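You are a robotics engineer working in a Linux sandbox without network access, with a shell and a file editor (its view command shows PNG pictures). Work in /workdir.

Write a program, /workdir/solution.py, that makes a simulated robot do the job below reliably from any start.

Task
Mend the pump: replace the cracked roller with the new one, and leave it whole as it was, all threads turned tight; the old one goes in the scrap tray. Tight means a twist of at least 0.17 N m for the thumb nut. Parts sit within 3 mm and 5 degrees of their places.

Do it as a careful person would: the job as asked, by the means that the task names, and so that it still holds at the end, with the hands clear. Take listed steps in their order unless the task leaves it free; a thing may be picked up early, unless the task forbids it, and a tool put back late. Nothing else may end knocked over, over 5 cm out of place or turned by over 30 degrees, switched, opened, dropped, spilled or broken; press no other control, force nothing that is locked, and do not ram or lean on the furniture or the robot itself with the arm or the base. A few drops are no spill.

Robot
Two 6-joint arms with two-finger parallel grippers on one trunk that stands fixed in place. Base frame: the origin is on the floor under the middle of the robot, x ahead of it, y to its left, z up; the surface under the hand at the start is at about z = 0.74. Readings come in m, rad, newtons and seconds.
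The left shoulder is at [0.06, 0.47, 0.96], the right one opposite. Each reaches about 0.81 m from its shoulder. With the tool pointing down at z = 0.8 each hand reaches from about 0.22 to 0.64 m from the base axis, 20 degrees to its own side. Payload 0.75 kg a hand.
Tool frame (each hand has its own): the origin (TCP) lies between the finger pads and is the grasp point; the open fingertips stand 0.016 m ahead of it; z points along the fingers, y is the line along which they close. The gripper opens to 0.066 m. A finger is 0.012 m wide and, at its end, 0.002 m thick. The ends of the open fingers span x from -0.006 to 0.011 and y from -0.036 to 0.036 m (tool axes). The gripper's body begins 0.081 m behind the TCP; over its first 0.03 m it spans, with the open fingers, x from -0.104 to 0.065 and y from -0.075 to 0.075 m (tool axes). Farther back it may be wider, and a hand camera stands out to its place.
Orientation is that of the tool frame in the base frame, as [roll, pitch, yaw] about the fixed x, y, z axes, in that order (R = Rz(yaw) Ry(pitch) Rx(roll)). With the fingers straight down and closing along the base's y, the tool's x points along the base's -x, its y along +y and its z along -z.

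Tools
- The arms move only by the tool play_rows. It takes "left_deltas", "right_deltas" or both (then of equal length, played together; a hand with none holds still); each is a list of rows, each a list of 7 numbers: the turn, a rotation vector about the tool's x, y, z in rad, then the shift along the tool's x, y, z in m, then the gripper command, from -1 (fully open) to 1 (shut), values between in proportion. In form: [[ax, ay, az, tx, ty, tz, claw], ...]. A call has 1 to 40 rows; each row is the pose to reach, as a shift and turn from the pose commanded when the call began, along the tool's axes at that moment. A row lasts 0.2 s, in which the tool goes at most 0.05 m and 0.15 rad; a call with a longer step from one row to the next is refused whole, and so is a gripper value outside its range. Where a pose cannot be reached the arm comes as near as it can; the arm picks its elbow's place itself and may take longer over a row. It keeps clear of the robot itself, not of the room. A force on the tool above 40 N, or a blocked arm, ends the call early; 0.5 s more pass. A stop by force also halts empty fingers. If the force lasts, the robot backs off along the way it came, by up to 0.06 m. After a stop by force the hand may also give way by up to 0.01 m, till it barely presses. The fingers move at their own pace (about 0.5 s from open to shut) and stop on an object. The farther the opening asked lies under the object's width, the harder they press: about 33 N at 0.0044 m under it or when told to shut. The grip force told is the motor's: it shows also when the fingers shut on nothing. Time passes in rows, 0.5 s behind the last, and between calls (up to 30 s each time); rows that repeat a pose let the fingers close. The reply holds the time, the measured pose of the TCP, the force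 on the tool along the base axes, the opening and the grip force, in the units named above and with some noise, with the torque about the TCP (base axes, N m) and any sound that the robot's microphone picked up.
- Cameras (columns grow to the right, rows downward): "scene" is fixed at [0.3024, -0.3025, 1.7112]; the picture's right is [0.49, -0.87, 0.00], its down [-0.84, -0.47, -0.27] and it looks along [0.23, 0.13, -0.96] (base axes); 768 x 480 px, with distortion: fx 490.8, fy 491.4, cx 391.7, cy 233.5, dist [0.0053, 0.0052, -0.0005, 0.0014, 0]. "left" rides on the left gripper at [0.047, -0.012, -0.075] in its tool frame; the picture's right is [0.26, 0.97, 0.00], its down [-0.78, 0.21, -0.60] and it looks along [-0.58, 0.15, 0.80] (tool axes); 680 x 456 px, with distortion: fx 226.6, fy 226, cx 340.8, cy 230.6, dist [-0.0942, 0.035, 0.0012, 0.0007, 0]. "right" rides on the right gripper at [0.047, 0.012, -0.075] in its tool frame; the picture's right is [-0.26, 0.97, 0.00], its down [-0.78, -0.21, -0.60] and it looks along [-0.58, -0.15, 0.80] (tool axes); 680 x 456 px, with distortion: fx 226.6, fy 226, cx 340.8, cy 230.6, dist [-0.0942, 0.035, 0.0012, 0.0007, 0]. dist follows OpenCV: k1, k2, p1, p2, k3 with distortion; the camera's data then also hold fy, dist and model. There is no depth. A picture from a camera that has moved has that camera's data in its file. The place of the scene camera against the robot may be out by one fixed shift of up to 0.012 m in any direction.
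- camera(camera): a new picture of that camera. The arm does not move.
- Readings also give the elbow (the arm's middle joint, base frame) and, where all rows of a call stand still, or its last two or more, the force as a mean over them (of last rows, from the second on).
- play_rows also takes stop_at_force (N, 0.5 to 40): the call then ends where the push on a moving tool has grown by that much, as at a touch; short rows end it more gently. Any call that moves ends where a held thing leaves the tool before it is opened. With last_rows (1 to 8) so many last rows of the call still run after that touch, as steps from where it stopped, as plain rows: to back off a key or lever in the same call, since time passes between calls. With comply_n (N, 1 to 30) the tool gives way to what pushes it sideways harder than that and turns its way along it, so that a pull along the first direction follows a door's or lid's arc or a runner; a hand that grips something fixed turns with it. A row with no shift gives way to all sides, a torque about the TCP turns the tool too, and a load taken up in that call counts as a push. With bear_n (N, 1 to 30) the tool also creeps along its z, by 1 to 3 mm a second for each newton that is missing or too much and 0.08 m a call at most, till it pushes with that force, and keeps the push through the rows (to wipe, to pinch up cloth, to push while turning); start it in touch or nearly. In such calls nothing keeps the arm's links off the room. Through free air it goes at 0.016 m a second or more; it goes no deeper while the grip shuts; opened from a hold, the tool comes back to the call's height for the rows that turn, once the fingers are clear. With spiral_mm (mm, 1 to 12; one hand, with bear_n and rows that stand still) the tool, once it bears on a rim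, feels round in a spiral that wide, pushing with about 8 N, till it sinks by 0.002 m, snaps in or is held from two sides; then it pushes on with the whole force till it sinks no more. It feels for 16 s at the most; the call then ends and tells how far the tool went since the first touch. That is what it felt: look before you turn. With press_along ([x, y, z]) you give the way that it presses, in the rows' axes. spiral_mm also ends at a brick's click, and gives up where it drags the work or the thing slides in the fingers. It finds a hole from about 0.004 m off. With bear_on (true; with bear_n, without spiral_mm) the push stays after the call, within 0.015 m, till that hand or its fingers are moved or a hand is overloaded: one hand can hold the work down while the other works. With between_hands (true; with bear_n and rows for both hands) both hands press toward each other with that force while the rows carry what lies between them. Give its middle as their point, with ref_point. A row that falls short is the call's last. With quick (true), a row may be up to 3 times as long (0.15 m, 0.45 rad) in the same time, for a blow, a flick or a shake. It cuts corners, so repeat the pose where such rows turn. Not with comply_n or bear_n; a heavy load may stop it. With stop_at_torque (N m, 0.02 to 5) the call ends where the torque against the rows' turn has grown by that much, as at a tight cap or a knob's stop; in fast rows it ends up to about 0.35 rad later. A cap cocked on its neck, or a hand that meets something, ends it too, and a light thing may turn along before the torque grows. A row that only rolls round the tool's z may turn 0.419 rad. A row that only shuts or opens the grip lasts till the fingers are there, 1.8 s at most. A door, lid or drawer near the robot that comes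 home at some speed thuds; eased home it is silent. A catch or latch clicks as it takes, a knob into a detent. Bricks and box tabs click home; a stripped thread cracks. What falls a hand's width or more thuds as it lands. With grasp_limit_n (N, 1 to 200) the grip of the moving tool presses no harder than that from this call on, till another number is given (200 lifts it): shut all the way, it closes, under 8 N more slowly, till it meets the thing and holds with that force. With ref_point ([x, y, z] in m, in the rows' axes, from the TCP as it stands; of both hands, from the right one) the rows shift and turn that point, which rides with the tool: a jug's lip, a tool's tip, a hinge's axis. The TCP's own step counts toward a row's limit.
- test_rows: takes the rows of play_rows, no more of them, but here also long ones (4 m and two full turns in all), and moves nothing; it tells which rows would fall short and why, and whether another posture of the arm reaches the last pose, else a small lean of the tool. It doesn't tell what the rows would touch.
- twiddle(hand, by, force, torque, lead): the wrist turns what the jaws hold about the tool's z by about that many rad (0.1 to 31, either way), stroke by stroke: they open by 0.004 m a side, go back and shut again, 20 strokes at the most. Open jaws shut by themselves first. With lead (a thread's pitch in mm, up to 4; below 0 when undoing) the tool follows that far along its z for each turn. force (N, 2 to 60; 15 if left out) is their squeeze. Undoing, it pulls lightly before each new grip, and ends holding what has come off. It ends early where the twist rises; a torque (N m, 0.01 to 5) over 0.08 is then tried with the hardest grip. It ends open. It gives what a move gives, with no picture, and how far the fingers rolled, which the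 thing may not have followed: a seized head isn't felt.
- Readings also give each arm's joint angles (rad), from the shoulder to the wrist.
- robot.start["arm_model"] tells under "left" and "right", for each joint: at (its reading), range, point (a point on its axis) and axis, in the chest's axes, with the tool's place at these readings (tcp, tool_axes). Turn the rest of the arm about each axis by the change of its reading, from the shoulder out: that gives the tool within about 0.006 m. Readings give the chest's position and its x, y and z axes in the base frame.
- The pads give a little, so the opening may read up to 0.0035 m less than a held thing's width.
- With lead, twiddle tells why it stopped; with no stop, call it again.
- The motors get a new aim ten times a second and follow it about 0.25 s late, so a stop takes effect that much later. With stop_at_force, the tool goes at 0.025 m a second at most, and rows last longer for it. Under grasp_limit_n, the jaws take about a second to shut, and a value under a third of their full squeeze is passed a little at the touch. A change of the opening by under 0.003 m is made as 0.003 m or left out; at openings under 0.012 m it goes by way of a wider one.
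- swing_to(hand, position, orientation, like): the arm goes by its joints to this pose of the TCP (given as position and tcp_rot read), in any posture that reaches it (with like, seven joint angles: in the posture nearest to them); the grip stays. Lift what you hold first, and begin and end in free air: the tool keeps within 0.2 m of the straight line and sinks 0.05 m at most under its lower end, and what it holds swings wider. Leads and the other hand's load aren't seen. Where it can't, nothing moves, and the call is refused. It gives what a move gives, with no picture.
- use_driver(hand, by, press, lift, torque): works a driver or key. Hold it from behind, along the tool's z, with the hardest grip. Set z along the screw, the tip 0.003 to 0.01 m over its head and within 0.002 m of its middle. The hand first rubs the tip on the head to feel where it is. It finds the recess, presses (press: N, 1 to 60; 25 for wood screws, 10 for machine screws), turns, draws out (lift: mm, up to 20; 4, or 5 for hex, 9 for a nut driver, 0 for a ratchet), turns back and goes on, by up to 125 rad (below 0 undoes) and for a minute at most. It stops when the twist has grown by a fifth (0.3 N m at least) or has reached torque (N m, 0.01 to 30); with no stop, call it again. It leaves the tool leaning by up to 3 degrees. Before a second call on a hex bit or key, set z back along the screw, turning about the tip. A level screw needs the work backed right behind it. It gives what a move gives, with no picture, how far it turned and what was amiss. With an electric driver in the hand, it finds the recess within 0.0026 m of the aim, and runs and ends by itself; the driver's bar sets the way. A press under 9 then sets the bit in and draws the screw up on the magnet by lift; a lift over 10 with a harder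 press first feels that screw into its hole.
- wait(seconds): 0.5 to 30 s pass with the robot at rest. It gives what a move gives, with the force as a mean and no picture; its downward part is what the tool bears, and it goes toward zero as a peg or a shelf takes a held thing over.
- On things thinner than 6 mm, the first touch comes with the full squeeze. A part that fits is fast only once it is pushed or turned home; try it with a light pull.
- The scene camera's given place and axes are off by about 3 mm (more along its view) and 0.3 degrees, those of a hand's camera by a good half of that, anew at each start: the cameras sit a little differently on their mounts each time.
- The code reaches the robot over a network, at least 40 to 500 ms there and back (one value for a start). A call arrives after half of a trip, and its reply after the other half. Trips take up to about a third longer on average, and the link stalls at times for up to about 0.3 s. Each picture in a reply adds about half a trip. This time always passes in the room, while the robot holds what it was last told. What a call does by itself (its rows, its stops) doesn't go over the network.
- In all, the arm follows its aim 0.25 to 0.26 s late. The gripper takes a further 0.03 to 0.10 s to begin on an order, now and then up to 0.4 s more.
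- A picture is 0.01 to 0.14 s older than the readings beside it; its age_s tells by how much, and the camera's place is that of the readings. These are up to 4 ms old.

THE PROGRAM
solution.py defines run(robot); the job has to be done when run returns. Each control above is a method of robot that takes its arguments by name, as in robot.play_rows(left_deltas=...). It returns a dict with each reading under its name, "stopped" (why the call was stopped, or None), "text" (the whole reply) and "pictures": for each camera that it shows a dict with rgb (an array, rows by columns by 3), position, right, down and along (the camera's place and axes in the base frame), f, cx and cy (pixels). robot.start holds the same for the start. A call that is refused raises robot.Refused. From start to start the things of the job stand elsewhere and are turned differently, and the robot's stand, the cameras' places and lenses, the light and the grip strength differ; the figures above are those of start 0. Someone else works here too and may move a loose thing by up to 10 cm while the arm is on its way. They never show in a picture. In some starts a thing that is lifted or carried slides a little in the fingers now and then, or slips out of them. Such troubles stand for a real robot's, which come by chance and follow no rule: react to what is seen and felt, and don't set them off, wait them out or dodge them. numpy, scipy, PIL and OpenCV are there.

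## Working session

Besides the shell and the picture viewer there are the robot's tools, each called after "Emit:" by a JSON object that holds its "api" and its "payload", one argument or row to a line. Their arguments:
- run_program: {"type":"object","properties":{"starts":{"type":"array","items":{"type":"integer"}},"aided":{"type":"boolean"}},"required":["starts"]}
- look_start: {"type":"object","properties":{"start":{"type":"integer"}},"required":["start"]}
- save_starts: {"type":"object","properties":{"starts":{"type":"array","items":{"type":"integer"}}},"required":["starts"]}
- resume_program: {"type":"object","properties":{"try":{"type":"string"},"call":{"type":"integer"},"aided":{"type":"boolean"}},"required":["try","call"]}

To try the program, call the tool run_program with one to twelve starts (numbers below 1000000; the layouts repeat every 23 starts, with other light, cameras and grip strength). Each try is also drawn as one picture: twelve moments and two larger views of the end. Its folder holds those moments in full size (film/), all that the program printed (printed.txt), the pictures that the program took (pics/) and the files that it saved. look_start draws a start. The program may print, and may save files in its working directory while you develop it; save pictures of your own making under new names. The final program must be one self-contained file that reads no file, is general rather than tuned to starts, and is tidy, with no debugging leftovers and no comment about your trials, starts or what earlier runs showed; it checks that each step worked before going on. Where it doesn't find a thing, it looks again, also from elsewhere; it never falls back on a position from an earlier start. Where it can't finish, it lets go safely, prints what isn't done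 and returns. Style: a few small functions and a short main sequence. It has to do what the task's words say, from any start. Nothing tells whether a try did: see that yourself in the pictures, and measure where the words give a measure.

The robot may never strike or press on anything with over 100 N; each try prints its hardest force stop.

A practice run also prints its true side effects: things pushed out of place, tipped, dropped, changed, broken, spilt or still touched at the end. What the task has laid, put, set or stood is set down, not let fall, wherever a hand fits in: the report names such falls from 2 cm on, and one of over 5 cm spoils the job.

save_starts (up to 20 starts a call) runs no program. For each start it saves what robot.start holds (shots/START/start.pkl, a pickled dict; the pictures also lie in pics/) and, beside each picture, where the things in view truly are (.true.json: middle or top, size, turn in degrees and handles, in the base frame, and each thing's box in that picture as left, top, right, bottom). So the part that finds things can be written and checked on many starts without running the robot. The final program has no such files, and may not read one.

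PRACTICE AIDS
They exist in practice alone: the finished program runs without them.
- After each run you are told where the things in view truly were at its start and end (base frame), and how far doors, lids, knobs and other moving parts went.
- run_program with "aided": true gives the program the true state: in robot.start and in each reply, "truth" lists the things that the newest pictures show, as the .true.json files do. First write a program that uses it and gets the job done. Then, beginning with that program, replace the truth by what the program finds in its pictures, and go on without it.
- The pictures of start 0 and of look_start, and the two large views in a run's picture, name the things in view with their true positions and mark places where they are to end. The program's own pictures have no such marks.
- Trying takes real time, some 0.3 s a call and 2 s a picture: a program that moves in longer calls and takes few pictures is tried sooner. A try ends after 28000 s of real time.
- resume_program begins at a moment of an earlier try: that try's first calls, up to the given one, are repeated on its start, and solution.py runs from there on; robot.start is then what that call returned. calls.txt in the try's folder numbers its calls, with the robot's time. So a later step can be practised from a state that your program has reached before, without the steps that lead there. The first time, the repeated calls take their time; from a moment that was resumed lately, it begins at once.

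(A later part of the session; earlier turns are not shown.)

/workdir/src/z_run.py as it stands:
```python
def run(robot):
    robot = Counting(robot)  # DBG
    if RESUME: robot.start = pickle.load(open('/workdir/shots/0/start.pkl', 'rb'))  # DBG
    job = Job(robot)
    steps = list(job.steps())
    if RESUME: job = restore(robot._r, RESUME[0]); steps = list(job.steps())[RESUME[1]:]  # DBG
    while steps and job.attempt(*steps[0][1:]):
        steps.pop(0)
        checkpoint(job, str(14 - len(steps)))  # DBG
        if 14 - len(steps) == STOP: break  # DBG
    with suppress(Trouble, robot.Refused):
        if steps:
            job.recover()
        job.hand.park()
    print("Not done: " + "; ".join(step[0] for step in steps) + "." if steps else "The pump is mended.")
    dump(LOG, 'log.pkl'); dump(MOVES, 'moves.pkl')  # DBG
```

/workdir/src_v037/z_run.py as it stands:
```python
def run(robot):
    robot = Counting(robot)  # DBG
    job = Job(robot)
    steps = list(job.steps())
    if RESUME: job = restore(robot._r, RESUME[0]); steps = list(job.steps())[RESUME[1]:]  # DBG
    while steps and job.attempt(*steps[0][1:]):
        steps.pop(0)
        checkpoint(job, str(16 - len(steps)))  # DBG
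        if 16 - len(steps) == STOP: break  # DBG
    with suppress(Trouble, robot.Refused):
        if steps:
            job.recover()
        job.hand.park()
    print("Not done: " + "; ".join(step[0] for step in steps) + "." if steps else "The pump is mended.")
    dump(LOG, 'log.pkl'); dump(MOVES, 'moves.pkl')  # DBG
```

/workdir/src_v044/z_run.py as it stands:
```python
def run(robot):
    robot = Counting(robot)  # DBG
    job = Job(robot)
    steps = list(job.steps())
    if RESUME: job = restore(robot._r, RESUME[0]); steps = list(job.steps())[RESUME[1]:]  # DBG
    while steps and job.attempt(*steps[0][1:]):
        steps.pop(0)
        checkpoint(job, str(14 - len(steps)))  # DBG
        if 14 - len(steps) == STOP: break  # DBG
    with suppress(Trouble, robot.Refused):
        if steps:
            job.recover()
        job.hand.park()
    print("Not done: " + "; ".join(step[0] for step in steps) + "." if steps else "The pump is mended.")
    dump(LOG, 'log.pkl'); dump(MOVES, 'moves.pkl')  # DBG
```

Emit:
{"api": "run_program", "payload": {
  "starts": [2303,2308,2319,3681,3690,3695,3687,3694,3701,3699,3702,3683]
}}

```text
start 2303: the program ran to its end; ended at 1326 s after 674 calls; force stops 0; side effects: none; picture: runs/050_start2303/film.png
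truly, at the start (base frame, m): dosing pump housing middle [0.482, 0.067, 0.801], turned -73.0 degrees; new roller middle [0.614, 0.25, 0.754], turned -167.0 degrees; roller bridge middle [0.487, 0.069, 0.84], turned -73.0 degrees; pump cover middle [0.487, 0.069, 0.841], turned -73.0 degrees; thumb nut middle [0.469, 0.127, 0.86], turned -73.0 degrees; thumb nut middle [0.506, 0.011, 0.86], turned -73.0 degrees; scrap tray top [0.55, -0.223, 0.744], turned -80.0 degrees; scrap tray middle [0.55, -0.223, 0.752], turned -80.0 degrees; doser spares board middle [0.587, 0.339, 0.75], turned -97.0 degrees
truly, at the end (base frame, m): dosing pump housing middle [0.5, 0.064, 0.801], turned -60.0 degrees; pump roller middle [0.496, 0.082, 0.82], turned -60.0 degrees; new roller middle [0.513, 0.053, 0.82], turned 165.0 degrees; roller bridge middle [0.504, 0.067, 0.84], turned -60.0 degrees; pump cover middle [0.504, 0.068, 0.841], turned -60.0 degrees; thumb nut middle [0.474, 0.12, 0.86], turned -74.0 degrees; thumb nut middle [0.535, 0.014, 0.86], turned -85.0 degrees; cracked roller middle [0.557, -0.217, 0.758], turned -98.0 degrees; scrap tray top [0.55, -0.223, 0.744], turned -80.0 degrees; doser spares board middle [0.587, 0.339, 0.75], turned -97.0 degrees; scrap tray middle [0.55, -0.223, 0.752], turned -80.0 degrees
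The pump is mended.

start 2308: the program ran to its end; ended at 1467 s after 706 calls; force stops 0; side effects: none; picture: runs/050_start2308/film.png
truly, at the start (base frame, m): dosing pump housing middle [0.46, -0.059, 0.801], turned -83.0 degrees; pump roller middle [0.464, -0.041, 0.82], turned -83.0 degrees; new roller middle [0.563, 0.263, 0.751], turned -10.0 degrees; roller bridge middle [0.466, -0.058, 0.84], turned -83.0 degrees; pump cover middle [0.466, -0.058, 0.841], turned -83.0 degrees; thumb nut middle [0.458, 0.002, 0.86], turned -83.0 degrees; thumb nut middle [0.473, -0.119, 0.86], turned -83.0 degrees; cracked roller middle [0.468, -0.075, 0.82], turned -83.0 degrees; scrap tray top [0.546, -0.304, 0.744], turned -87.0 degrees; doser spares board middle [0.548, 0.196, 0.75], turned -97.0 degrees; scrap tray middle [0.546, -0.304, 0.752], turned -87.0 degrees
truly, at the end (base frame, m): dosing pump housing middle [0.459, -0.056, 0.801], turned -83.0 degrees; pump roller middle [0.463, -0.039, 0.82], turned -82.0 degrees; new roller middle [0.468, -0.073, 0.82], turned 127.0 degrees; roller bridge middle [0.465, -0.056, 0.84], turned -82.0 degrees; pump cover middle [0.464, -0.056, 0.841], turned -83.0 degrees; thumb nut middle [0.457, 0.005, 0.86], turned -115.0 degrees; thumb nut middle [0.473, -0.116, 0.86], turned -110.0 degrees; scrap tray middle [0.546, -0.304, 0.752], turned -87.0 degrees; doser spares board middle [0.548, 0.196, 0.75], turned -97.0 degrees
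The pump is mended.

start 2319: the program ran to its end; ended at 549 s after 219 calls; force stops 0; side effects: none; picture: runs/050_start2319/film.png
truly, at the start (base frame, m): dosing pump housing middle [0.355, -0.016, 0.801], turned -140.0 degrees; pump roller middle [0.372, -0.01, 0.82], turned -140.0 degrees; new roller middle [0.578, 0.222, 0.762], turned 91.0 degrees; roller bridge middle [0.359, -0.021, 0.84], turned -140.0 degrees; pump cover middle [0.359, -0.021, 0.841], turned -140.0 degrees; thumb nut middle [0.406, 0.018, 0.86], turned -140.0 degrees; thumb nut middle [0.312, -0.06, 0.86], turned -140.0 degrees; cracked roller middle [0.345, -0.032, 0.82], turned -140.0 degrees; scrap tray top [0.549, -0.264, 0.744], turned -88.0 degrees; doser spares board middle [0.53, 0.239, 0.75], turned -78.0 degrees; scrap tray middle [0.549, -0.264, 0.752], turned -88.0 degrees
truly, at the end (base frame, m): dosing pump housing middle [0.355, -0.016, 0.801], turned -141.0 degrees; new roller middle [0.234, 0.07, 0.754], turned 50.0 degrees; roller bridge middle [0.312, -0.213, 0.745], turned -135.0 degrees; pump cover middle [0.406, -0.402, 0.766], turned -169.0 degrees; thumb nut middle [0.35, 0.253, 0.749], turned -108.0 degrees; thumb nut middle [0.353, -0.272, 0.749], turned -167.0 degrees; cracked roller middle [0.551, -0.262, 0.758], turned -166.0 degrees; scrap tray top [0.549, -0.264, 0.744], turned -88.0 degrees; scrap tray middle [0.549, -0.264, 0.752], turned -88.0 degrees; doser spares board middle [0.53, 0.239, 0.75], turned -78.0 degrees
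Not done: mount the new roller; mount the bridge; mount the

start 3681: the program ran to its end; ended at 931 s after 435 calls; force stops 0; side effects: none; picture: runs/050_start3681/film.png
truly, at the start (base frame, m): dosing pump housing middle [0.429, 0.052, 0.801], turned -135.0 degrees; pump roller middle [0.445, 0.06, 0.82], turned -135.0 degrees; new roller middle [0.603, 0.219, 0.751], turned 87.0 degrees; roller bridge middle [0.433, 0.048, 0.84], turned -135.0 degrees; pump cover middle [0.433, 0.048, 0.841], turned -135.0 degrees; thumb nut middle [0.476, 0.091, 0.86], turned -135.0 degrees; thumb nut middle [0.39, 0.005, 0.86], turned -135.0 degrees; cracked roller middle [0.421, 0.036, 0.82], turned -135.0 degrees; scrap tray top [0.525, -0.238, 0.744], turned -85.0 degrees; scrap tray middle [0.525, -0.238, 0.752], turned -85.0 degrees; doser spares board middle [0.531, 0.244, 0.75], turned -90.0 degrees
truly, at the end (base frame, m): dosing pump housing middle [0.426, 0.054, 0.801], turned -137.0 degrees; pump roller middle [0.442, 0.062, 0.82], turned -137.0 degrees; new roller middle [0.418, 0.037, 0.82], turned -115.0 degrees; roller bridge middle [0.43, 0.049, 0.84], turned -137.0 degrees; pump cover middle [0.43, 0.049, 0.841], turned -137.0 degrees; thumb nut middle [0.474, 0.091, 0.86], turned -147.0 degrees; thumb nut middle [0.385, 0.008, 0.86], turned -126.0 degrees; cracked roller middle [0.526, -0.241, 0.758], turned -109.0 degrees; scrap tray top [0.525, -0.238, 0.744], turned -85.0 degrees; doser spares board middle [0.531, 0.244, 0.75], turned -90.0 degrees; scrap tray middle [0.525, -0.238, 0.752], turned -85.0 degrees
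The pump is mended.

start 3690: the program ran to its end; ended at 879 s after 439 calls; force stops 0; side effects: none; picture: runs/050_start3690/film.png
truly, at the start (base frame, m): dosing pump housing middle [0.417, 0.053, 0.801], turned -144.0 degrees; pump roller middle [0.434, 0.059, 0.82], turned -144.0 degrees; new roller middle [0.553, 0.267, 0.762], turned 52.0 degrees; roller bridge middle [0.421, 0.048, 0.84], turned -144.0 degrees; pump cover middle [0.421, 0.048, 0.841], turned -144.0 degrees; thumb nut middle [0.47, 0.085, 0.86], turned -144.0 degrees; thumb nut middle [0.371, 0.012, 0.86], turned -144.0 degrees; cracked roller middle [0.407, 0.038, 0.82], turned -144.0 degrees; scrap tray top [0.497, -0.267, 0.744], turned -87.0 degrees; doser spares board middle [0.501, 0.236, 0.75], turned -108.0 degrees; scrap tray middle [0.497, -0.267, 0.752], turned -87.0 degrees; doser leaflet middle [0.776, 0.064, 0.873], turned -100.0 degrees
truly, at the end (base frame, m): dosing pump housing middle [0.415, 0.054, 0.801], turned -144.0 degrees; pump roller middle [0.432, 0.059, 0.82], turned -145.0 degrees; new roller middle [0.405, 0.039, 0.82], turned 102.0 degrees; roller bridge middle [0.419, 0.048, 0.84], turned -144.0 degrees; pump cover middle [0.419, 0.048, 0.841], turned -144.0 degrees; thumb nut middle [0.468, 0.084, 0.86], turned -170.0 degrees; thumb nut middle [0.369, 0.013, 0.86], turned -179.0 degrees; cracked roller middle [0.502, -0.264, 0.758], turned 84.0 degrees; scrap tray top [0.497, -0.267, 0.744], turned -87.0 degrees; scrap tray middle [0.497, -0.267, 0.752], turned -87.0 degrees; doser spares board middle [0.501, 0.236, 0.75], turned -108.0 degrees
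The pump is mended.

start 3695: the program ran to its end; ended at 947 s after 422 calls; force stops 0; side effects: none; picture: runs/050_start3695/film.png
truly, at the start (base frame, m): dosing pump housing middle [0.434, -0.002, 0.801], turned -114.0 degrees; pump roller middle [0.447, 0.011, 0.82], turned -114.0 degrees; new roller middle [0.586, 0.196, 0.754], turned -149.0 degrees; roller bridge middle [0.44, -0.004, 0.84], turned -114.0 degrees; pump cover middle [0.44, -0.004, 0.841], turned -114.0 degrees; thumb nut middle [0.465, 0.051, 0.86], turned -114.0 degrees; thumb nut middle [0.414, -0.06, 0.86], turned -114.0 degrees; cracked roller middle [0.432, -0.02, 0.82], turned -114.0 degrees; scrap tray top [0.524, -0.311, 0.744], turned -72.0 degrees; doser spares board middle [0.495, 0.228, 0.75], turned -68.0 degrees; scrap tray middle [0.524, -0.311, 0.752], turned -72.0 degrees
truly, at the end (base frame, m): dosing pump housing middle [0.431, 0.003, 0.801], turned -109.0 degrees; pump roller middle [0.442, 0.017, 0.82], turned -109.0 degrees; new roller middle [0.431, -0.015, 0.82], turned 138.0 degrees; roller bridge middle [0.437, 0.002, 0.84], turned -109.0 degrees; pump cover middle [0.436, 0.001, 0.841], turned -109.0 degrees; thumb nut middle [0.457, 0.059, 0.86], turned -125.0 degrees; thumb nut middle [0.416, -0.056, 0.86], turned -157.0 degrees; cracked roller middle [0.526, -0.311, 0.758], turned -152.0 degrees; scrap tray top [0.524, -0.311, 0.744], turned -72.0 degrees; scrap tray middle [0.524, -0.311, 0.752], turned -72.0 degrees; doser spares board middle [0.495, 0.228, 0.75], turned -68.0 degrees
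The pump is mended.

start 3687: the program ran to its end; ended at 1171 s after 569 calls; force stops 0; side effects: none; picture: runs/050_start3687/film.png
truly, at the start (base frame, m): dosing pump housing middle [0.471, 0.067, 0.801], turned -29.0 degrees; pump roller middle [0.459, 0.08, 0.82], turned -29.0 degrees; new roller middle [0.56, 0.306, 0.751], turned -108.0 degrees; roller bridge middle [0.474, 0.072, 0.84], turned -29.0 degrees; pump cover middle [0.474, 0.072, 0.841], turned -29.0 degrees; thumb nut middle [0.421, 0.101, 0.86], turned -29.0 degrees; thumb nut middle [0.528, 0.043, 0.86], turned -29.0 degrees; cracked roller middle [0.489, 0.064, 0.82], turned -29.0 degrees; scrap tray top [0.623, -0.267, 0.744], turned -97.0 degrees; scrap tray middle [0.623, -0.267, 0.752], turned -97.0 degrees
truly, at the end (base frame, m): dosing pump housing middle [0.475, 0.068, 0.801], turned -34.0 degrees; pump roller middle [0.464, 0.082, 0.82], turned -34.0 degrees; new roller middle [0.492, 0.063, 0.82], turned -146.0 degrees; roller bridge middle [0.478, 0.073, 0.84], turned -33.0 degrees; pump cover middle [0.478, 0.074, 0.841], turned -34.0 degrees; thumb nut middle [0.428, 0.107, 0.86], turned -65.0 degrees; thumb nut middle [0.529, 0.039, 0.86], turned -45.0 degrees; cracked roller middle [0.627, -0.266, 0.758], turned -92.0 degrees; scrap tray top [0.623, -0.267, 0.744], turned -97.0 degrees; doser spares board middle [0.621, 0.271, 0.75], turned -107.0 degrees; scrap tray middle [0.623, -0.267, 0.752], turned -97.0 degrees
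The pump is mended.

start 3694: the program ran to its end; ended at 1167 s after 555 calls; force stops 0; side effects: none; picture: runs/050_start3694/film.png
truly, at the start (base frame, m): dosing pump housing middle [0.464, -0.077, 0.801], turned -102.0 degrees; pump roller middle [0.474, -0.062, 0.82], turned -102.0 degrees; new roller middle [0.597, 0.102, 0.751], turned -97.0 degrees; roller bridge middle [0.47, -0.078, 0.84], turned -102.0 degrees; pump cover middle [0.47, -0.078, 0.841], turned -102.0 degrees; thumb nut middle [0.482, -0.019, 0.86], turned -102.0 degrees; thumb nut middle [0.458, -0.138, 0.86], turned -102.0 degrees; cracked roller middle [0.467, -0.095, 0.82], turned -102.0 degrees; scrap tray top [0.561, -0.343, 0.744], turned -88.0 degrees; doser spares board middle [0.526, 0.146, 0.75], turned -100.0 degrees
truly, at the end (base frame, m): dosing pump housing middle [0.453, -0.077, 0.801], turned -94.0 degrees; pump roller middle [0.46, -0.061, 0.82], turned -94.0 degrees; new roller middle [0.458, -0.095, 0.82], turned -119.0 degrees; roller bridge middle [0.459, -0.078, 0.84], turned -94.0 degrees; pump cover middle [0.458, -0.077, 0.841], turned -94.0 degrees; thumb nut middle [0.463, -0.017, 0.86], turned -119.0 degrees; thumb nut middle [0.455, -0.139, 0.86], turned -111.0 degrees; cracked roller middle [0.562, -0.343, 0.758], turned -156.0 degrees; scrap tray top [0.561, -0.343, 0.744], turned -88.0 degrees; scrap tray middle [0.561, -0.343, 0.752], turned -88.0 degrees; doser spares board middle [0.526, 0.146, 0.75], turned -100.0 degrees
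The pump is mended.

start 3701: the program ran to its end; ended at 894 s after 475 calls; force stops 0; side effects: none; picture: runs/050_start3701/film.png
truly, at the start (base frame, m): dosing pump housing middle [0.475, -0.077, 0.801], turned -168.0 degrees; pump roller middle [0.494, -0.079, 0.82], turned -168.0 degrees; new roller middle [0.523, 0.142, 0.754], turned -27.0 degrees; roller bridge middle [0.477, -0.083, 0.84], turned -168.0 degrees; pump cover middle [0.477, -0.083, 0.841], turned -168.0 degrees; thumb nut middle [0.536, -0.071, 0.86], turned -168.0 degrees; thumb nut middle [0.417, -0.095, 0.86], turned -168.0 degrees; cracked roller middle [0.46, -0.086, 0.82], turned -168.0 degrees; scrap tray top [0.622, -0.288, 0.744], turned -105.0 degrees; doser spares board middle [0.55, 0.23, 0.75], turned -80.0 degrees
truly, at the end (base frame, m): dosing pump housing middle [0.477, -0.079, 0.801], turned -170.0 degrees; pump roller middle [0.495, -0.082, 0.82], turned -170.0 degrees; new roller middle [0.461, -0.087, 0.82], turned -99.0 degrees; roller bridge middle [0.478, -0.084, 0.84], turned -170.0 degrees; pump cover middle [0.478, -0.086, 0.841], turned -170.0 degrees; thumb nut middle [0.538, -0.075, 0.86], turned 165.0 degrees; thumb nut middle [0.418, -0.095, 0.86], turned -173.0 degrees; cracked roller middle [0.626, -0.287, 0.758], turned -170.0 degrees; scrap tray top [0.622, -0.287, 0.744], turned -105.0 degrees; doser spares board middle [0.55, 0.23, 0.75], turned -80.0 degrees; scrap tray middle [0.622, -0.287, 0.752], turned -105.0 degrees
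The pump is mended.

start 3699: the program ran to its end; ended at 864 s after 388 calls; force stops 0; side effects: none; picture: runs/050_start3699/film.png
truly, at the start (base frame, m): dosing pump housing middle [0.355, -0.016, 0.801], turned -140.0 degrees; pump roller middle [0.372, -0.01, 0.82], turned -140.0 degrees; new roller middle [0.578, 0.222, 0.762], turned 91.0 degrees; roller bridge middle [0.359, -0.021, 0.84], turned -140.0 degrees; pump cover middle [0.359, -0.021, 0.841], turned -140.0 degrees; thumb nut middle [0.406, 0.018, 0.86], turned -140.0 degrees; thumb nut middle [0.312, -0.06, 0.86], turned -140.0 degrees; cracked roller middle [0.345, -0.032, 0.82], turned -140.0 degrees; scrap tray top [0.549, -0.264, 0.744], turned -88.0 degrees; doser spares board middle [0.53, 0.239, 0.75], turned -78.0 degrees
truly, at the end (base frame, m): dosing pump housing middle [0.354, -0.016, 0.801], turned -139.0 degrees; pump roller middle [0.371, -0.009, 0.82], turned -139.0 degrees; new roller middle [0.345, -0.031, 0.82], turned 28.0 degrees; roller bridge middle [0.358, -0.019, 0.84], turned -140.0 degrees; pump cover middle [0.358, -0.019, 0.841], turned -139.0 degrees; thumb nut middle [0.404, 0.019, 0.86], turned -154.0 degrees; thumb nut middle [0.312, -0.06, 0.86], turned -149.0 degrees; cracked roller middle [0.553, -0.262, 0.758], turned -166.0 degrees; scrap tray top [0.549, -0.264, 0.744], turned -88.0 degrees; scrap tray middle [0.549, -0.264, 0.752], turned -88.0 degrees; doser spares board middle [0.53, 0.239, 0.75], turned -78.0 degrees
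The pump is mended.

start 3702: the program ran to its end; ended at 1053 s after 534 calls; force stops 0; side effects: none; picture: runs/050_start3702/film.png
truly, at the start (base frame, m): dosing pump housing middle [0.516, -0.102, 0.801], turned -110.0 degrees; pump roller middle [0.528, -0.088, 0.82], turned -110.0 degrees; new roller middle [0.542, 0.209, 0.754], turned 169.0 degrees; roller bridge middle [0.522, -0.104, 0.84], turned -110.0 degrees; pump cover middle [0.522, -0.104, 0.841], turned -110.0 degrees; thumb nut middle [0.543, -0.047, 0.86], turned -110.0 degrees; thumb nut middle [0.501, -0.161, 0.86], turned -110.0 degrees; cracked roller middle [0.516, -0.12, 0.82], turned -110.0 degrees; scrap tray top [0.582, -0.333, 0.744], turned -66.0 degrees; scrap tray middle [0.582, -0.333, 0.752], turned -66.0 degrees; doser spares board middle [0.512, 0.132, 0.75], turned -87.0 degrees
truly, at the end (base frame, m): dosing pump housing middle [0.514, -0.1, 0.801], turned -107.0 degrees; pump roller middle [0.524, -0.086, 0.82], turned -107.0 degrees; new roller middle [0.515, -0.118, 0.82], turned 140.0 degrees; roller bridge middle [0.519, -0.102, 0.84], turned -108.0 degrees; pump cover middle [0.52, -0.101, 0.841], turned -107.0 degrees; thumb nut middle [0.537, -0.043, 0.86], turned -147.0 degrees; thumb nut middle [0.502, -0.16, 0.86], turned -116.0 degrees; cracked roller middle [0.584, -0.335, 0.758], turned -154.0 degrees; scrap tray top [0.582, -0.333, 0.744], turned -66.0 degrees; scrap tray middle [0.582, -0.333, 0.752], turned -66.0 degrees
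The pump is mended.

start 3683: the program ran to its end; ended at 1444 s after 616 calls; force stops 0; side effects: none; picture: runs/050_start3683/film.png
truly, at the start (base frame, m): dosing pump housing middle [0.482, 0.067, 0.801], turned -73.0 degrees; pump roller middle [0.482, 0.085, 0.82], turned -73.0 degrees; new roller middle [0.615, 0.249, 0.754], turned -167.0 degrees; roller bridge middle [0.487, 0.069, 0.84], turned -73.0 degrees; pump cover middle [0.487, 0.069, 0.841], turned -73.0 degrees; thumb nut middle [0.469, 0.127, 0.86], turned -73.0 degrees; thumb nut middle [0.506, 0.011, 0.86], turned -73.0 degrees; cracked roller middle [0.493, 0.052, 0.82], turned -73.0 degrees; scrap tray top [0.55, -0.223, 0.744], turned -80.0 degrees; doser spares board middle [0.587, 0.339, 0.75], turned -97.0 degrees; scrap tray middle [0.55, -0.223, 0.752], turned -80.0 degrees
truly, at the end (base frame, m): dosing pump housing middle [0.466, 0.063, 0.801], turned -86.0 degrees; pump roller middle [0.471, 0.08, 0.82], turned -87.0 degrees; new roller middle [0.473, 0.046, 0.82], turned 137.0 degrees; roller bridge middle [0.472, 0.064, 0.84], turned -86.0 degrees; pump cover middle [0.472, 0.064, 0.841], turned -87.0 degrees; thumb nut middle [0.468, 0.124, 0.86], turned -130.0 degrees; thumb nut middle [0.476, 0.002, 0.86], turned -106.0 degrees; scrap tray middle [0.55, -0.223, 0.752], turned -80.0 degrees
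The pump is mended.
```

```bash
cd /workdir && ls && cat final.sh b.sh tr.sh v.sh && wc src/*.py && ./tr.sh 050 | head -80
```

```text
b.sh
ba.py
crop.py
e1.py
e10.py
e11.py
e12.py
e13.py
e14.py
e15.py
e16.py
e17.py
e18.py
e19.py
e2.py
e20.py
e21.py
e22.py
e23.py
e24.py
e25.py
e3.py
e4.py
e5.py
e6.py
e7.py
e8.py
e9.py
final.sh
final_v043.py
fing.py
fing2.py
keep
kin0.py
lib.py
m.sh
mock.py
mont.py
pics
pm.py
runs
shots
solution.py
src
src_v037
src_v039
src_v041
src_v042
src_v044
start0
sub.py
t1.py
t10.py
t11.py
t12.py
t13.py
t14.py
t15.py
t16.py
t17.py
t18.py
t19.py
t2.py
t20.py
t21.py
t22.py
t23.py
t24.py
t25.py
t26.py
t27.py
t28.py
t29.py
t3.py
t30.py
t31.py
t32.py
t33.py
t34.py
t35.py
t36.py
t37.py
t38.py
t39.py
t4.py
t40.py
t41.py
t42.py
t43.py
t44.py
t45.py
t46.py
t47.py
t48.py
t49.py
t5.py
t50.py
t51.py
t52.py
t53.py
t54.py
t6.py
t7.py
t8.py
t9.py
tr.sh
v
v.sh
vis0.py
#!/bin/bash
cd /workdir; cat src/[a-e]_*.py src/z_run.py | grep -v "# DBG" > solution.py; python -c "import ast;ast.parse(open('solution.py').read())"; wc solution.py
#!/bin/bash
# usage: b.sh [extra python line]   (debug build)
cd /workdir; cat src/[a-f]_*.py src/dbg.py > lib.py; (cat lib.py; if [ -f "$1" ]; then cat $1; else cat src/z_run.py; echo "$1"; fi) > solution.py; python -c "import ast;ast.parse(open('solution.py').read())"
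#!/bin/bash
# tr.sh runprefix : troubles in short
for d in /workdir/runs/$1*; do echo "== $(basename $d)"; grep -hoE "(Trouble: .{0,75}|! DROP.*|== CHECKPOINT [0-9]+| on pump.{0,42}|Not done.{0,30}|The pump is mended)" $d/dbg.txt | sed -E 's/== CHECKPOINT /#/; s/Trouble: /T:/; s/stopped in row [0-9]+ //; s/ +/ /g; s/ on pump [a-z ]+/ on /; s/\]\[.*/]/; s/T:injected drop.//; s/the force on the tool passed its limit at/F/; s/ \(the read.*//' | tr '\n' ' '; echo; done
#!/bin/bash
# v.sh run from to : condensed log between checkpoints
sed -n "/CHECKPOINT $2 /,/CHECKPOINT $3 /p" $(ls /workdir/runs/$1/dbg.txt /workdir/runs/$1/printed.txt 2>/dev/null | head -1) | grep -v "^   T " | sed -E 's/(miss|press) (\[[^]]*\])\[[^]]*\]/\1 \2/; s/ M \[[^]]*\]//; s/; the commanded pose is now the measured one//; s/ +/ /g; s/\[ /[/g; s/ \[\]$//' | awk '{ if ($1=="miss") printf "%s", substr($0,6); else printf "\n%s", $0 }' | cut -c1-230
   97   333  2439 src/a_geom.py
   71   599  3838 src/b_shapes.py
  222  1694 13038 src/c_vision.py
  234  1518 12579 src/d_hand.py
   70   230  3385 src/dbg.py
  617  3583 31178 src/e_job.py
   16    84   733 src/z_run.py
 1327  8041 67190 total
== 050_start2303
#1 #2 T:the fingers lost the thumb nut.  on 1.0 [ 61. -0.1 111.6] #3 #4 #5 #6 #7 #8 T:the new roller is not where it should be. #9 #10 #11 T:the thumb nut does not go onto its seat. #12 #13 #14 The pump is mended 
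== 050_start2308
#1 #2 #3 #4 #5 #6 #7 #8 #9 #10 T:(right hand): the held thing left the tool; the commanded  #11 #12 #13 #14 The pump is mended 
== 050_start2319
#1 #2 #3 #4 #5 #6 #7 #8 T:the place is out of reach. T:the place is out of reach. T:the place is out of reach. T:the place is out of reach. T:the place is out of reach. Not done: mount the new roller; mount  
== 050_start3681
#1 #2 #3 #4 #5 #6 #7 #8 T:the new roller is not where it should be. #9 #10 #11 #12 #13 #14 The pump is mended 
== 050_start3683
#1 #2 #3 #4 #5 #6 #7 #8 #9 #10 #11 #12 #13 #14 The pump is mended 
== 050_start3687
#1 #2 #3 #4 #5 #6 #7 #8 #9 #10 #11 #12 #13 #14 The pump is mended 
== 050_start3690
#1 #2 #3 #4 #5 #6 #7 #8 #9 T:the bridge is not where it should be. #10 #11 #12 #13 #14 The pump is mended 
== 050_start3694
#1 #2 #3 #4 #5 #6 #7 #8 #9 #10 #11 #12 #13 #14 The pump is mended 
== 050_start3695
#1 #2 #3 #4 #5 #6 #7 #8 #9 #10 #11 #12 #13 #14 The pump is mended 
== 050_start3699
#1 #2 #3 #4 #5 #6 #7 #8 #9 #10 #11 #12 #13 #14 The pump is mended 
== 050_start3701
#1 #2 #3 #4 #5 #6 #7 #8 #9 #10 #11 #12 #13 #14 The pump is mended 
== 050_start3702
#1 #2 #3 #4 #5 #6 #7 #8 #9 #10 #11 #12 #13 #14 The pump is mended 
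```

```bash
cd /workdir && cat src/d_hand.py src/z_run.py
```

```text
# ---------------------------------------------------------------- the arms

class Hand:
    """One arm. Its pose is that of the fingertips, with the errors of the readings learnt from views of the pump."""

    JOINTS = [0, 1, 3, 4, 5, 6]
    TIPS = shift(z=0.013)  # from the TCP
    WRIST = 0.213  # its distance from the fingertips

    def __init__(self, robot, side):
        self.robot, self.side, self.sign = robot, side, 1 if side == "left" else -1
        model, chest = robot.start["arm_model"][side], np.array(robot.start["chest position"])
        self.zero, self.limits, points, axes = (np.array(model[key])[self.JOINTS] for key in ("at", "range", "point", "axis"))
        self.points, self.axes = points + chest, unit(axes)
        self.tool = frame(Rotation.from_matrix(np.transpose(model["tool_axes"])).as_matrix(), model["tcp"] + chest) @ self.TIPS
        self.errors = np.zeros(18)  # of the base, the joints and the tool
        self.doubt = np.diag(np.square([.012, .012, .002, .003, .003, .015] + [.01, .005, .007, .03, .03, .03]
                                       + [.001] * 3 + [.004] * 3))
        self.lag = np.array([[-.002, -.045, -.010, -.0015, -.0025, -.003], [.003, -.006, -.004, .0025, .004, .004]])
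        self.read(robot.start)
        self.aim, self.width = self.chain(self.q)[0], OPEN
        self.mount = inv(self.aim) @ View(robot.start["pictures"][side]).pose
        self.calibrated, self.stance = False, None

    def chain(self, q):
        """Pose and Jacobian at these joint angles, as the robot reckons them."""
        pose, axes, points = np.eye(4), [], []
        for axis, point, spin in zip(self.axes, self.points, rot(self.axes * (q - self.zero)[:, None])):
            axes.append(pose[:3, :3] @ axis)
            points.append(apply(pose, point))
            pose = pose @ frame(spin, point - spin @ point)
        pose = pose @ self.tool
        return pose, np.c_[np.cross(axes, pose[:3, 3] - np.array(points)), axes].T

    def true_chain(self, q):
        pose, jacobian = self.chain(q + self.errors[6:12])
        return moved(np.eye(4), self.errors[:6]) @ pose @ moved(np.eye(4), self.errors[12:]), jacobian

    def solve(self, chain, pose, q, joints=1, axes=1):
        for _ in range(40):
            reached, jacobian = chain(q)
            jacobian = (jacobian.T * axes).T * joints
            step = np.linalg.solve(jacobian.T @ jacobian + 1e-6 * np.eye(6), jacobian.T @ gap(pose, reached))
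            q = np.clip(q + step / max(1, abs(step).max() / 0.3), self.limits[:, 0] + 0.02, self.limits[:, 1] - 0.02)
            if abs(step).max() < 1e-5:
                break
        return q

    def angles(self, pose):
        heading = self.heading(pose)
        roll = wrap(heading - bearing(pose[:, 1]) + np.pi / 2)
        return self.solve(self.true_chain, pose, np.array([-self.sign * heading, 0.4, 1.4, 0, 1.2, -self.sign * roll]))

    def reaches(self, pose):
        q = self.angles(pose)
        return norm(gap(self.true_chain(q)[0], pose)) < 0.001 and min(abs(q[:, None] - self.limits).min(), q[4]) > 0.15

    def offset(self, q, way, yaw=0.0):
        """Joint angles a little way from q. Waist and elbow stay put, as they are too coarse for fine work."""
        pose = moved(self.true_chain(q)[0], np.r_[way, 0, 0, yaw])
        return self.solve(self.true_chain, pose, q, [0, 1, 0, 1, 1, 1], [1, 1, 1, 0, 0, 1])

    @property
    def pose(self):
        return self.true_chain(self.q)[0]

    @property
    def shoulder(self):
        return moved(np.eye(4), self.errors[:6]) @ shift(*self.points[1])

    def heading(self, pose):
        return bearing((pose - self.shoulder)[:, 3])

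    def serves(self, pose):
        """Whether the arm gets to a place without much lean, and clear of the trunk."""
        return apart(self.shoulder, pose) < 0.65 and abs(self.heading(pose)) < 1.27

    def leaned(self, pose):
        """The pose, leaned as far as the arm needs to reach it with a bent elbow."""
        for _ in range(100):
            back = self.shoulder[:3, 3] - apply(pose, -UP * self.WRIST)
            if norm(back) < 0.565 + 0.045 * min(tilt(pose), 0.5):
                break
            pose = moved(pose, np.r_[0, 0, 0, 0.01 * unit(np.cross(back, pose[:3, 2]))])
        return pose

    def learn(self, pose, spread):
        """Kalman step on the reading errors, from a pose that the camera measured. False if it is past belief."""
        reckoned, jacobian = self.true_chain(self.q)
        effect = np.c_[carry(frame(place=-reckoned[:3, 3])), jacobian, carry(frame(reckoned[:3, :3]))]
        creep = np.r_[pose[1, 3], -pose[0, 3], 0, 0, 0, 1, np.zeros(12)] * 0.005  # the pump may have turned a little
        self.doubt += np.outer(creep, creep) + np.diag(np.square([6e-4, 6e-4, 2e-4, 0, 0, 0] + [5e-4] * 3 + [2e-3] * 3 + [0] * 6))
        miss, weight = gap(pose, reckoned), inv(effect @ self.doubt @ effect.T + spread)
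        print('chi', int(miss @ weight @ miss))  # DBG
        if miss @ weight @ miss > 80:
            return False
        gain = self.doubt @ effect.T @ weight
        self.errors += gain @ miss
        self.doubt -= gain @ effect @ self.doubt
        return True

    def read(self, reply):
        get = lambda name: np.array(reply[f"{self.side}_{name}"])
        told = frame(Rotation.from_euler("xyz", get("tcp_rot")).as_matrix(), get("position")) @ self.TIPS
        q = get("joint angles")[self.JOINTS]
        pose, jacobian = self.chain(q)
        weighted = jacobian.T * [100, 100, 100, 1, 1, 1]
        self.q = q + np.linalg.solve(weighted @ jacobian + np.eye(6), weighted @ gap(told, pose))
        self.opening, self.twist = float(get("opening")), get("moment") @ (UP - told[:3, 2]) / 2
        self.reply, self.force, self.moment = reply, get("ft_force"), get("moment")  # DBG

    def look(self):
        view = View(self.robot.camera(camera=self.side)["pictures"][self.side], 0.005 if self.calibrated else 0.05)
        view.pose = self.pose @ self.mount
        return view

    def levelled(self, pose):
        """Where a level thing is that seems tilted, as the hand is not turned as it reads."""
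        tips = shift(*self.pose[:3, 3])
        return tips @ turn(*np.cross(pose[:3, 2], UP)) @ inv(tips) @ pose

    def fingers(self):
        return placed(finger_shape(self.opening), self.pose, used=False)

    def see_fingers(self):
        """Find out where the camera sits against the fingertips."""
        view, shape = self.look(), finger_shape(self.opening)
        pose, quality, _ = view.fit(shape, view.search(shape, self.pose, [], 0.006, 0.001), [], [0.005] * 3 + [1e-4] * 3)
        print(self.side, 'fingers', mm(gap(inv(self.pose) @ pose, shift())), round(quality, 2)); show(view, placed(shape, pose), 'fingers')  # DBG
        if quality > 0.5:
            self.mount = inv(pose) @ view.pose

    def swing(self, pose):
        """Go to a pose that is told in full, so that the aim is known from here on."""
        tcp = pose @ inv(self.TIPS)
        angles, like = Rotation.from_matrix(tcp[:3, :3]).as_euler("xyz").tolist(), np.insert(self.angles(pose), 2, 0).tolist()
        self.read(self.robot.swing_to(hand=self.side, position=tcp[:3, 3].tolist(), orientation=angles, like=like))
        self.aim = pose

    def play(self, rows, **options):
        """Play rows of turn, shift and opening."""
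        rows = np.array(rows, float)
        self.aim = self.aim @ inv(self.TIPS) @ frame(rot(rows[-1, :3]), rows[-1, 3:6]) @ self.TIPS
        self.width, rows[:, 6] = rows[-1, 6], 1 - 2 * rows[:, 6] / OPEN
        reply = self.robot.play_rows(**{f"{self.side}_deltas": rows.tolist()}, **options)
        self.read(reply)
        if reply["stopped"] or "out of reach" in reply["text"]:
            self.aim = self.chain(self.q)[0]
            raise Trouble(reply["stopped"] or "the place is out of reach")

    def rows_needed(self, start, end, metres, radians):
        pace = np.array([self.chain(q)[1] @ (end - start) for q in np.linspace(start, end, 3)])
        return int(max(norm(pace[:, :3], axis=1).max() / metres, norm(pace[:, 3:], axis=1).max() / radians)) + 1

    def go(self, *stations, speed=0.12, free=True, haste=1, **options):
        """Go through joint angles. Each joint's aim leads by what its friction holds back, which is learnt in free air."""
        q, aims = self.q, [self.solve(self.chain, self.aim, self.q)]
        lead = aims[0] - q
        for station in stations:
            way, count = station - q, self.rows_needed(q, station, 0.2 * speed, 0.1 * haste)
            for _ in range(count):
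                q = q + way / count
                lead += (np.where(way > 0, self.lag[1], self.lag[0]) - lead) * np.minimum(abs(way) / count / 0.002, 1)
                aims += list(np.linspace(aims[-1], q + lead, self.rows_needed(aims[-1], q + lead, 0.045, 0.14 * haste) + 1)[1:])
        lead[1] = self.lag[:, 1].mean()  # else the shoulder creeps on
        aims = [self.chain(aim)[0] for aim in aims + [aims[-1], aims[-1], q + lead]]
        for first in range(0, len(aims), 40):
            steps = [self.TIPS @ inv(self.aim) @ aim @ inv(self.TIPS) for aim in aims[first:first + 40]]
            self.play([[*rotvec(step), *step[:3, 3], self.width] for step in steps], quick=haste > 1, **options)
        MOVES.append((self.side, q, way, lead, self.q, free, speed))  # DBG
        if free and abs(way[1]) > 0.002:
            self.lag[int(way[1] > 0), 1] += np.clip(0.6 * (q - self.q)[1], -0.008, 0.008)

    def slide(self, way, yaw=0.0, free=True):
        self.go(self.offset(self.q, way, yaw), speed=0.04, free=free)

    def settle(self, pose, tolerance, height_tolerance=0.0025):
        """Close in on a pose near by, urging the joints on where they stick, and growing less choosy."""
        miss, urge = gap(pose, self.pose), 0
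        for allowed in tolerance + 0.0002 * np.arange(-3, 7).clip(0) ** 2:
            print('    miss', mm(miss))  # DBG
            way = miss[:3] * [1, 1, abs(miss[2]) > height_tolerance]
            if norm(way) < allowed and abs(miss[5]) < 12 * allowed:
                return
            self.slide(way + urge * unit(way), miss[5])
            before, miss = miss, gap(pose, self.pose)
            urge = urge + 0.0006 if norm((miss - before)[:3]) < 0.0003 else 0
        raise Trouble("the fingers do not get to their place")

    def above(self, pose):
        return self.angles(self.leaned(shift(z=TRAVEL - pose[2, 3]) @ pose))

    def hover(self, pose, height=0.025):
        """Travel to a place from which the shoulder can lower the tool to this pose."""
        q = self.angles(self.leaned(pose))
        self.go(self.above(self.pose), self.above(pose), self.offset(q, UP * (height + 0.02)), self.offset(q, UP * height))

    def rise(self):
        """Go up to the height of travel. There a swing sets the wrist right, should it have rolled over."""
        try:
            self.go(self.above(self.pose))
        except Trouble:
            if self.pose[2, 3] < TRAVEL - 0.01:
                raise
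        self.swing(self.aim)

    def park(self):
        if self.pose[2, 3] < TRAVEL - 0.01:
            self.go(self.above(self.pose))
        self.swing(shift(0.33, 0.48 * self.sign, 0.96) @ downward(0))

    def grip(self, width):
        self.play([[0] * 6 + [width]] * 2, grasp_limit_n=HARD)

    def take_stance(self):
        """Get ready to turn an upright thing. Gives how far the hand can turn either way.

        A hand that is nearly upright just rolls its wrist. One that leans has to swing round the thing, and leans more for that."""
        lean = tilt(self.pose)
        self.stance = None if lean < 0.12 else self.pose @ turn(y=-0.12)
        return 2.8 if self.stance is None else np.arccos(lean / (lean + 0.12))

    def wind(self, place, angle, width, force=HARD):
        """Set the fingers' opening, then turn about a place to this angle, clockwise from the stance."""
        if self.stance is None:
            by = angle + self.sign * self.solve(self.chain, self.aim, self.q)[5]
            self.play([[0, 0, step, 0, 0, 0, width] for step in np.linspace(0, by, int(abs(by) / 0.41) + 2)], grasp_limit_n=force)
        else:
            now, self.width = wrap(bearing(self.stance[:, 1]) - bearing(self.pose[:, 1])), width
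            steps = np.linspace(now, angle, int(abs(angle - now) / 0.27) + 2)[1:]
            stations = [self.angles(frame(rot(-UP * step) @ self.stance[:3, :3], place)) for step in steps]
            self.go(*stations, free=width > 0, haste=3, grasp_limit_n=force)


def run(robot):
    robot = Counting(robot)  # DBG
    if RESUME: robot.start = pickle.load(open('/workdir/shots/0/start.pkl', 'rb'))  # DBG
    job = Job(robot)
    steps = list(job.steps())
    if RESUME: job = restore(robot._r, RESUME[0]); steps = list(job.steps())[RESUME[1]:]  # DBG
    while steps and job.attempt(*steps[0][1:]):
        steps.pop(0)
        checkpoint(job, str(14 - len(steps)))  # DBG
        if 14 - len(steps) == STOP: break  # DBG
    with suppress(Trouble, robot.Refused):
        if steps:
            job.recover()
        job.hand.park()
    print("Not done: " + "; ".join(step[0] for step in steps) + "." if steps else "The pump is mended.")
    dump(LOG, 'log.pkl'); dump(MOVES, 'moves.pkl')  # DBG
```

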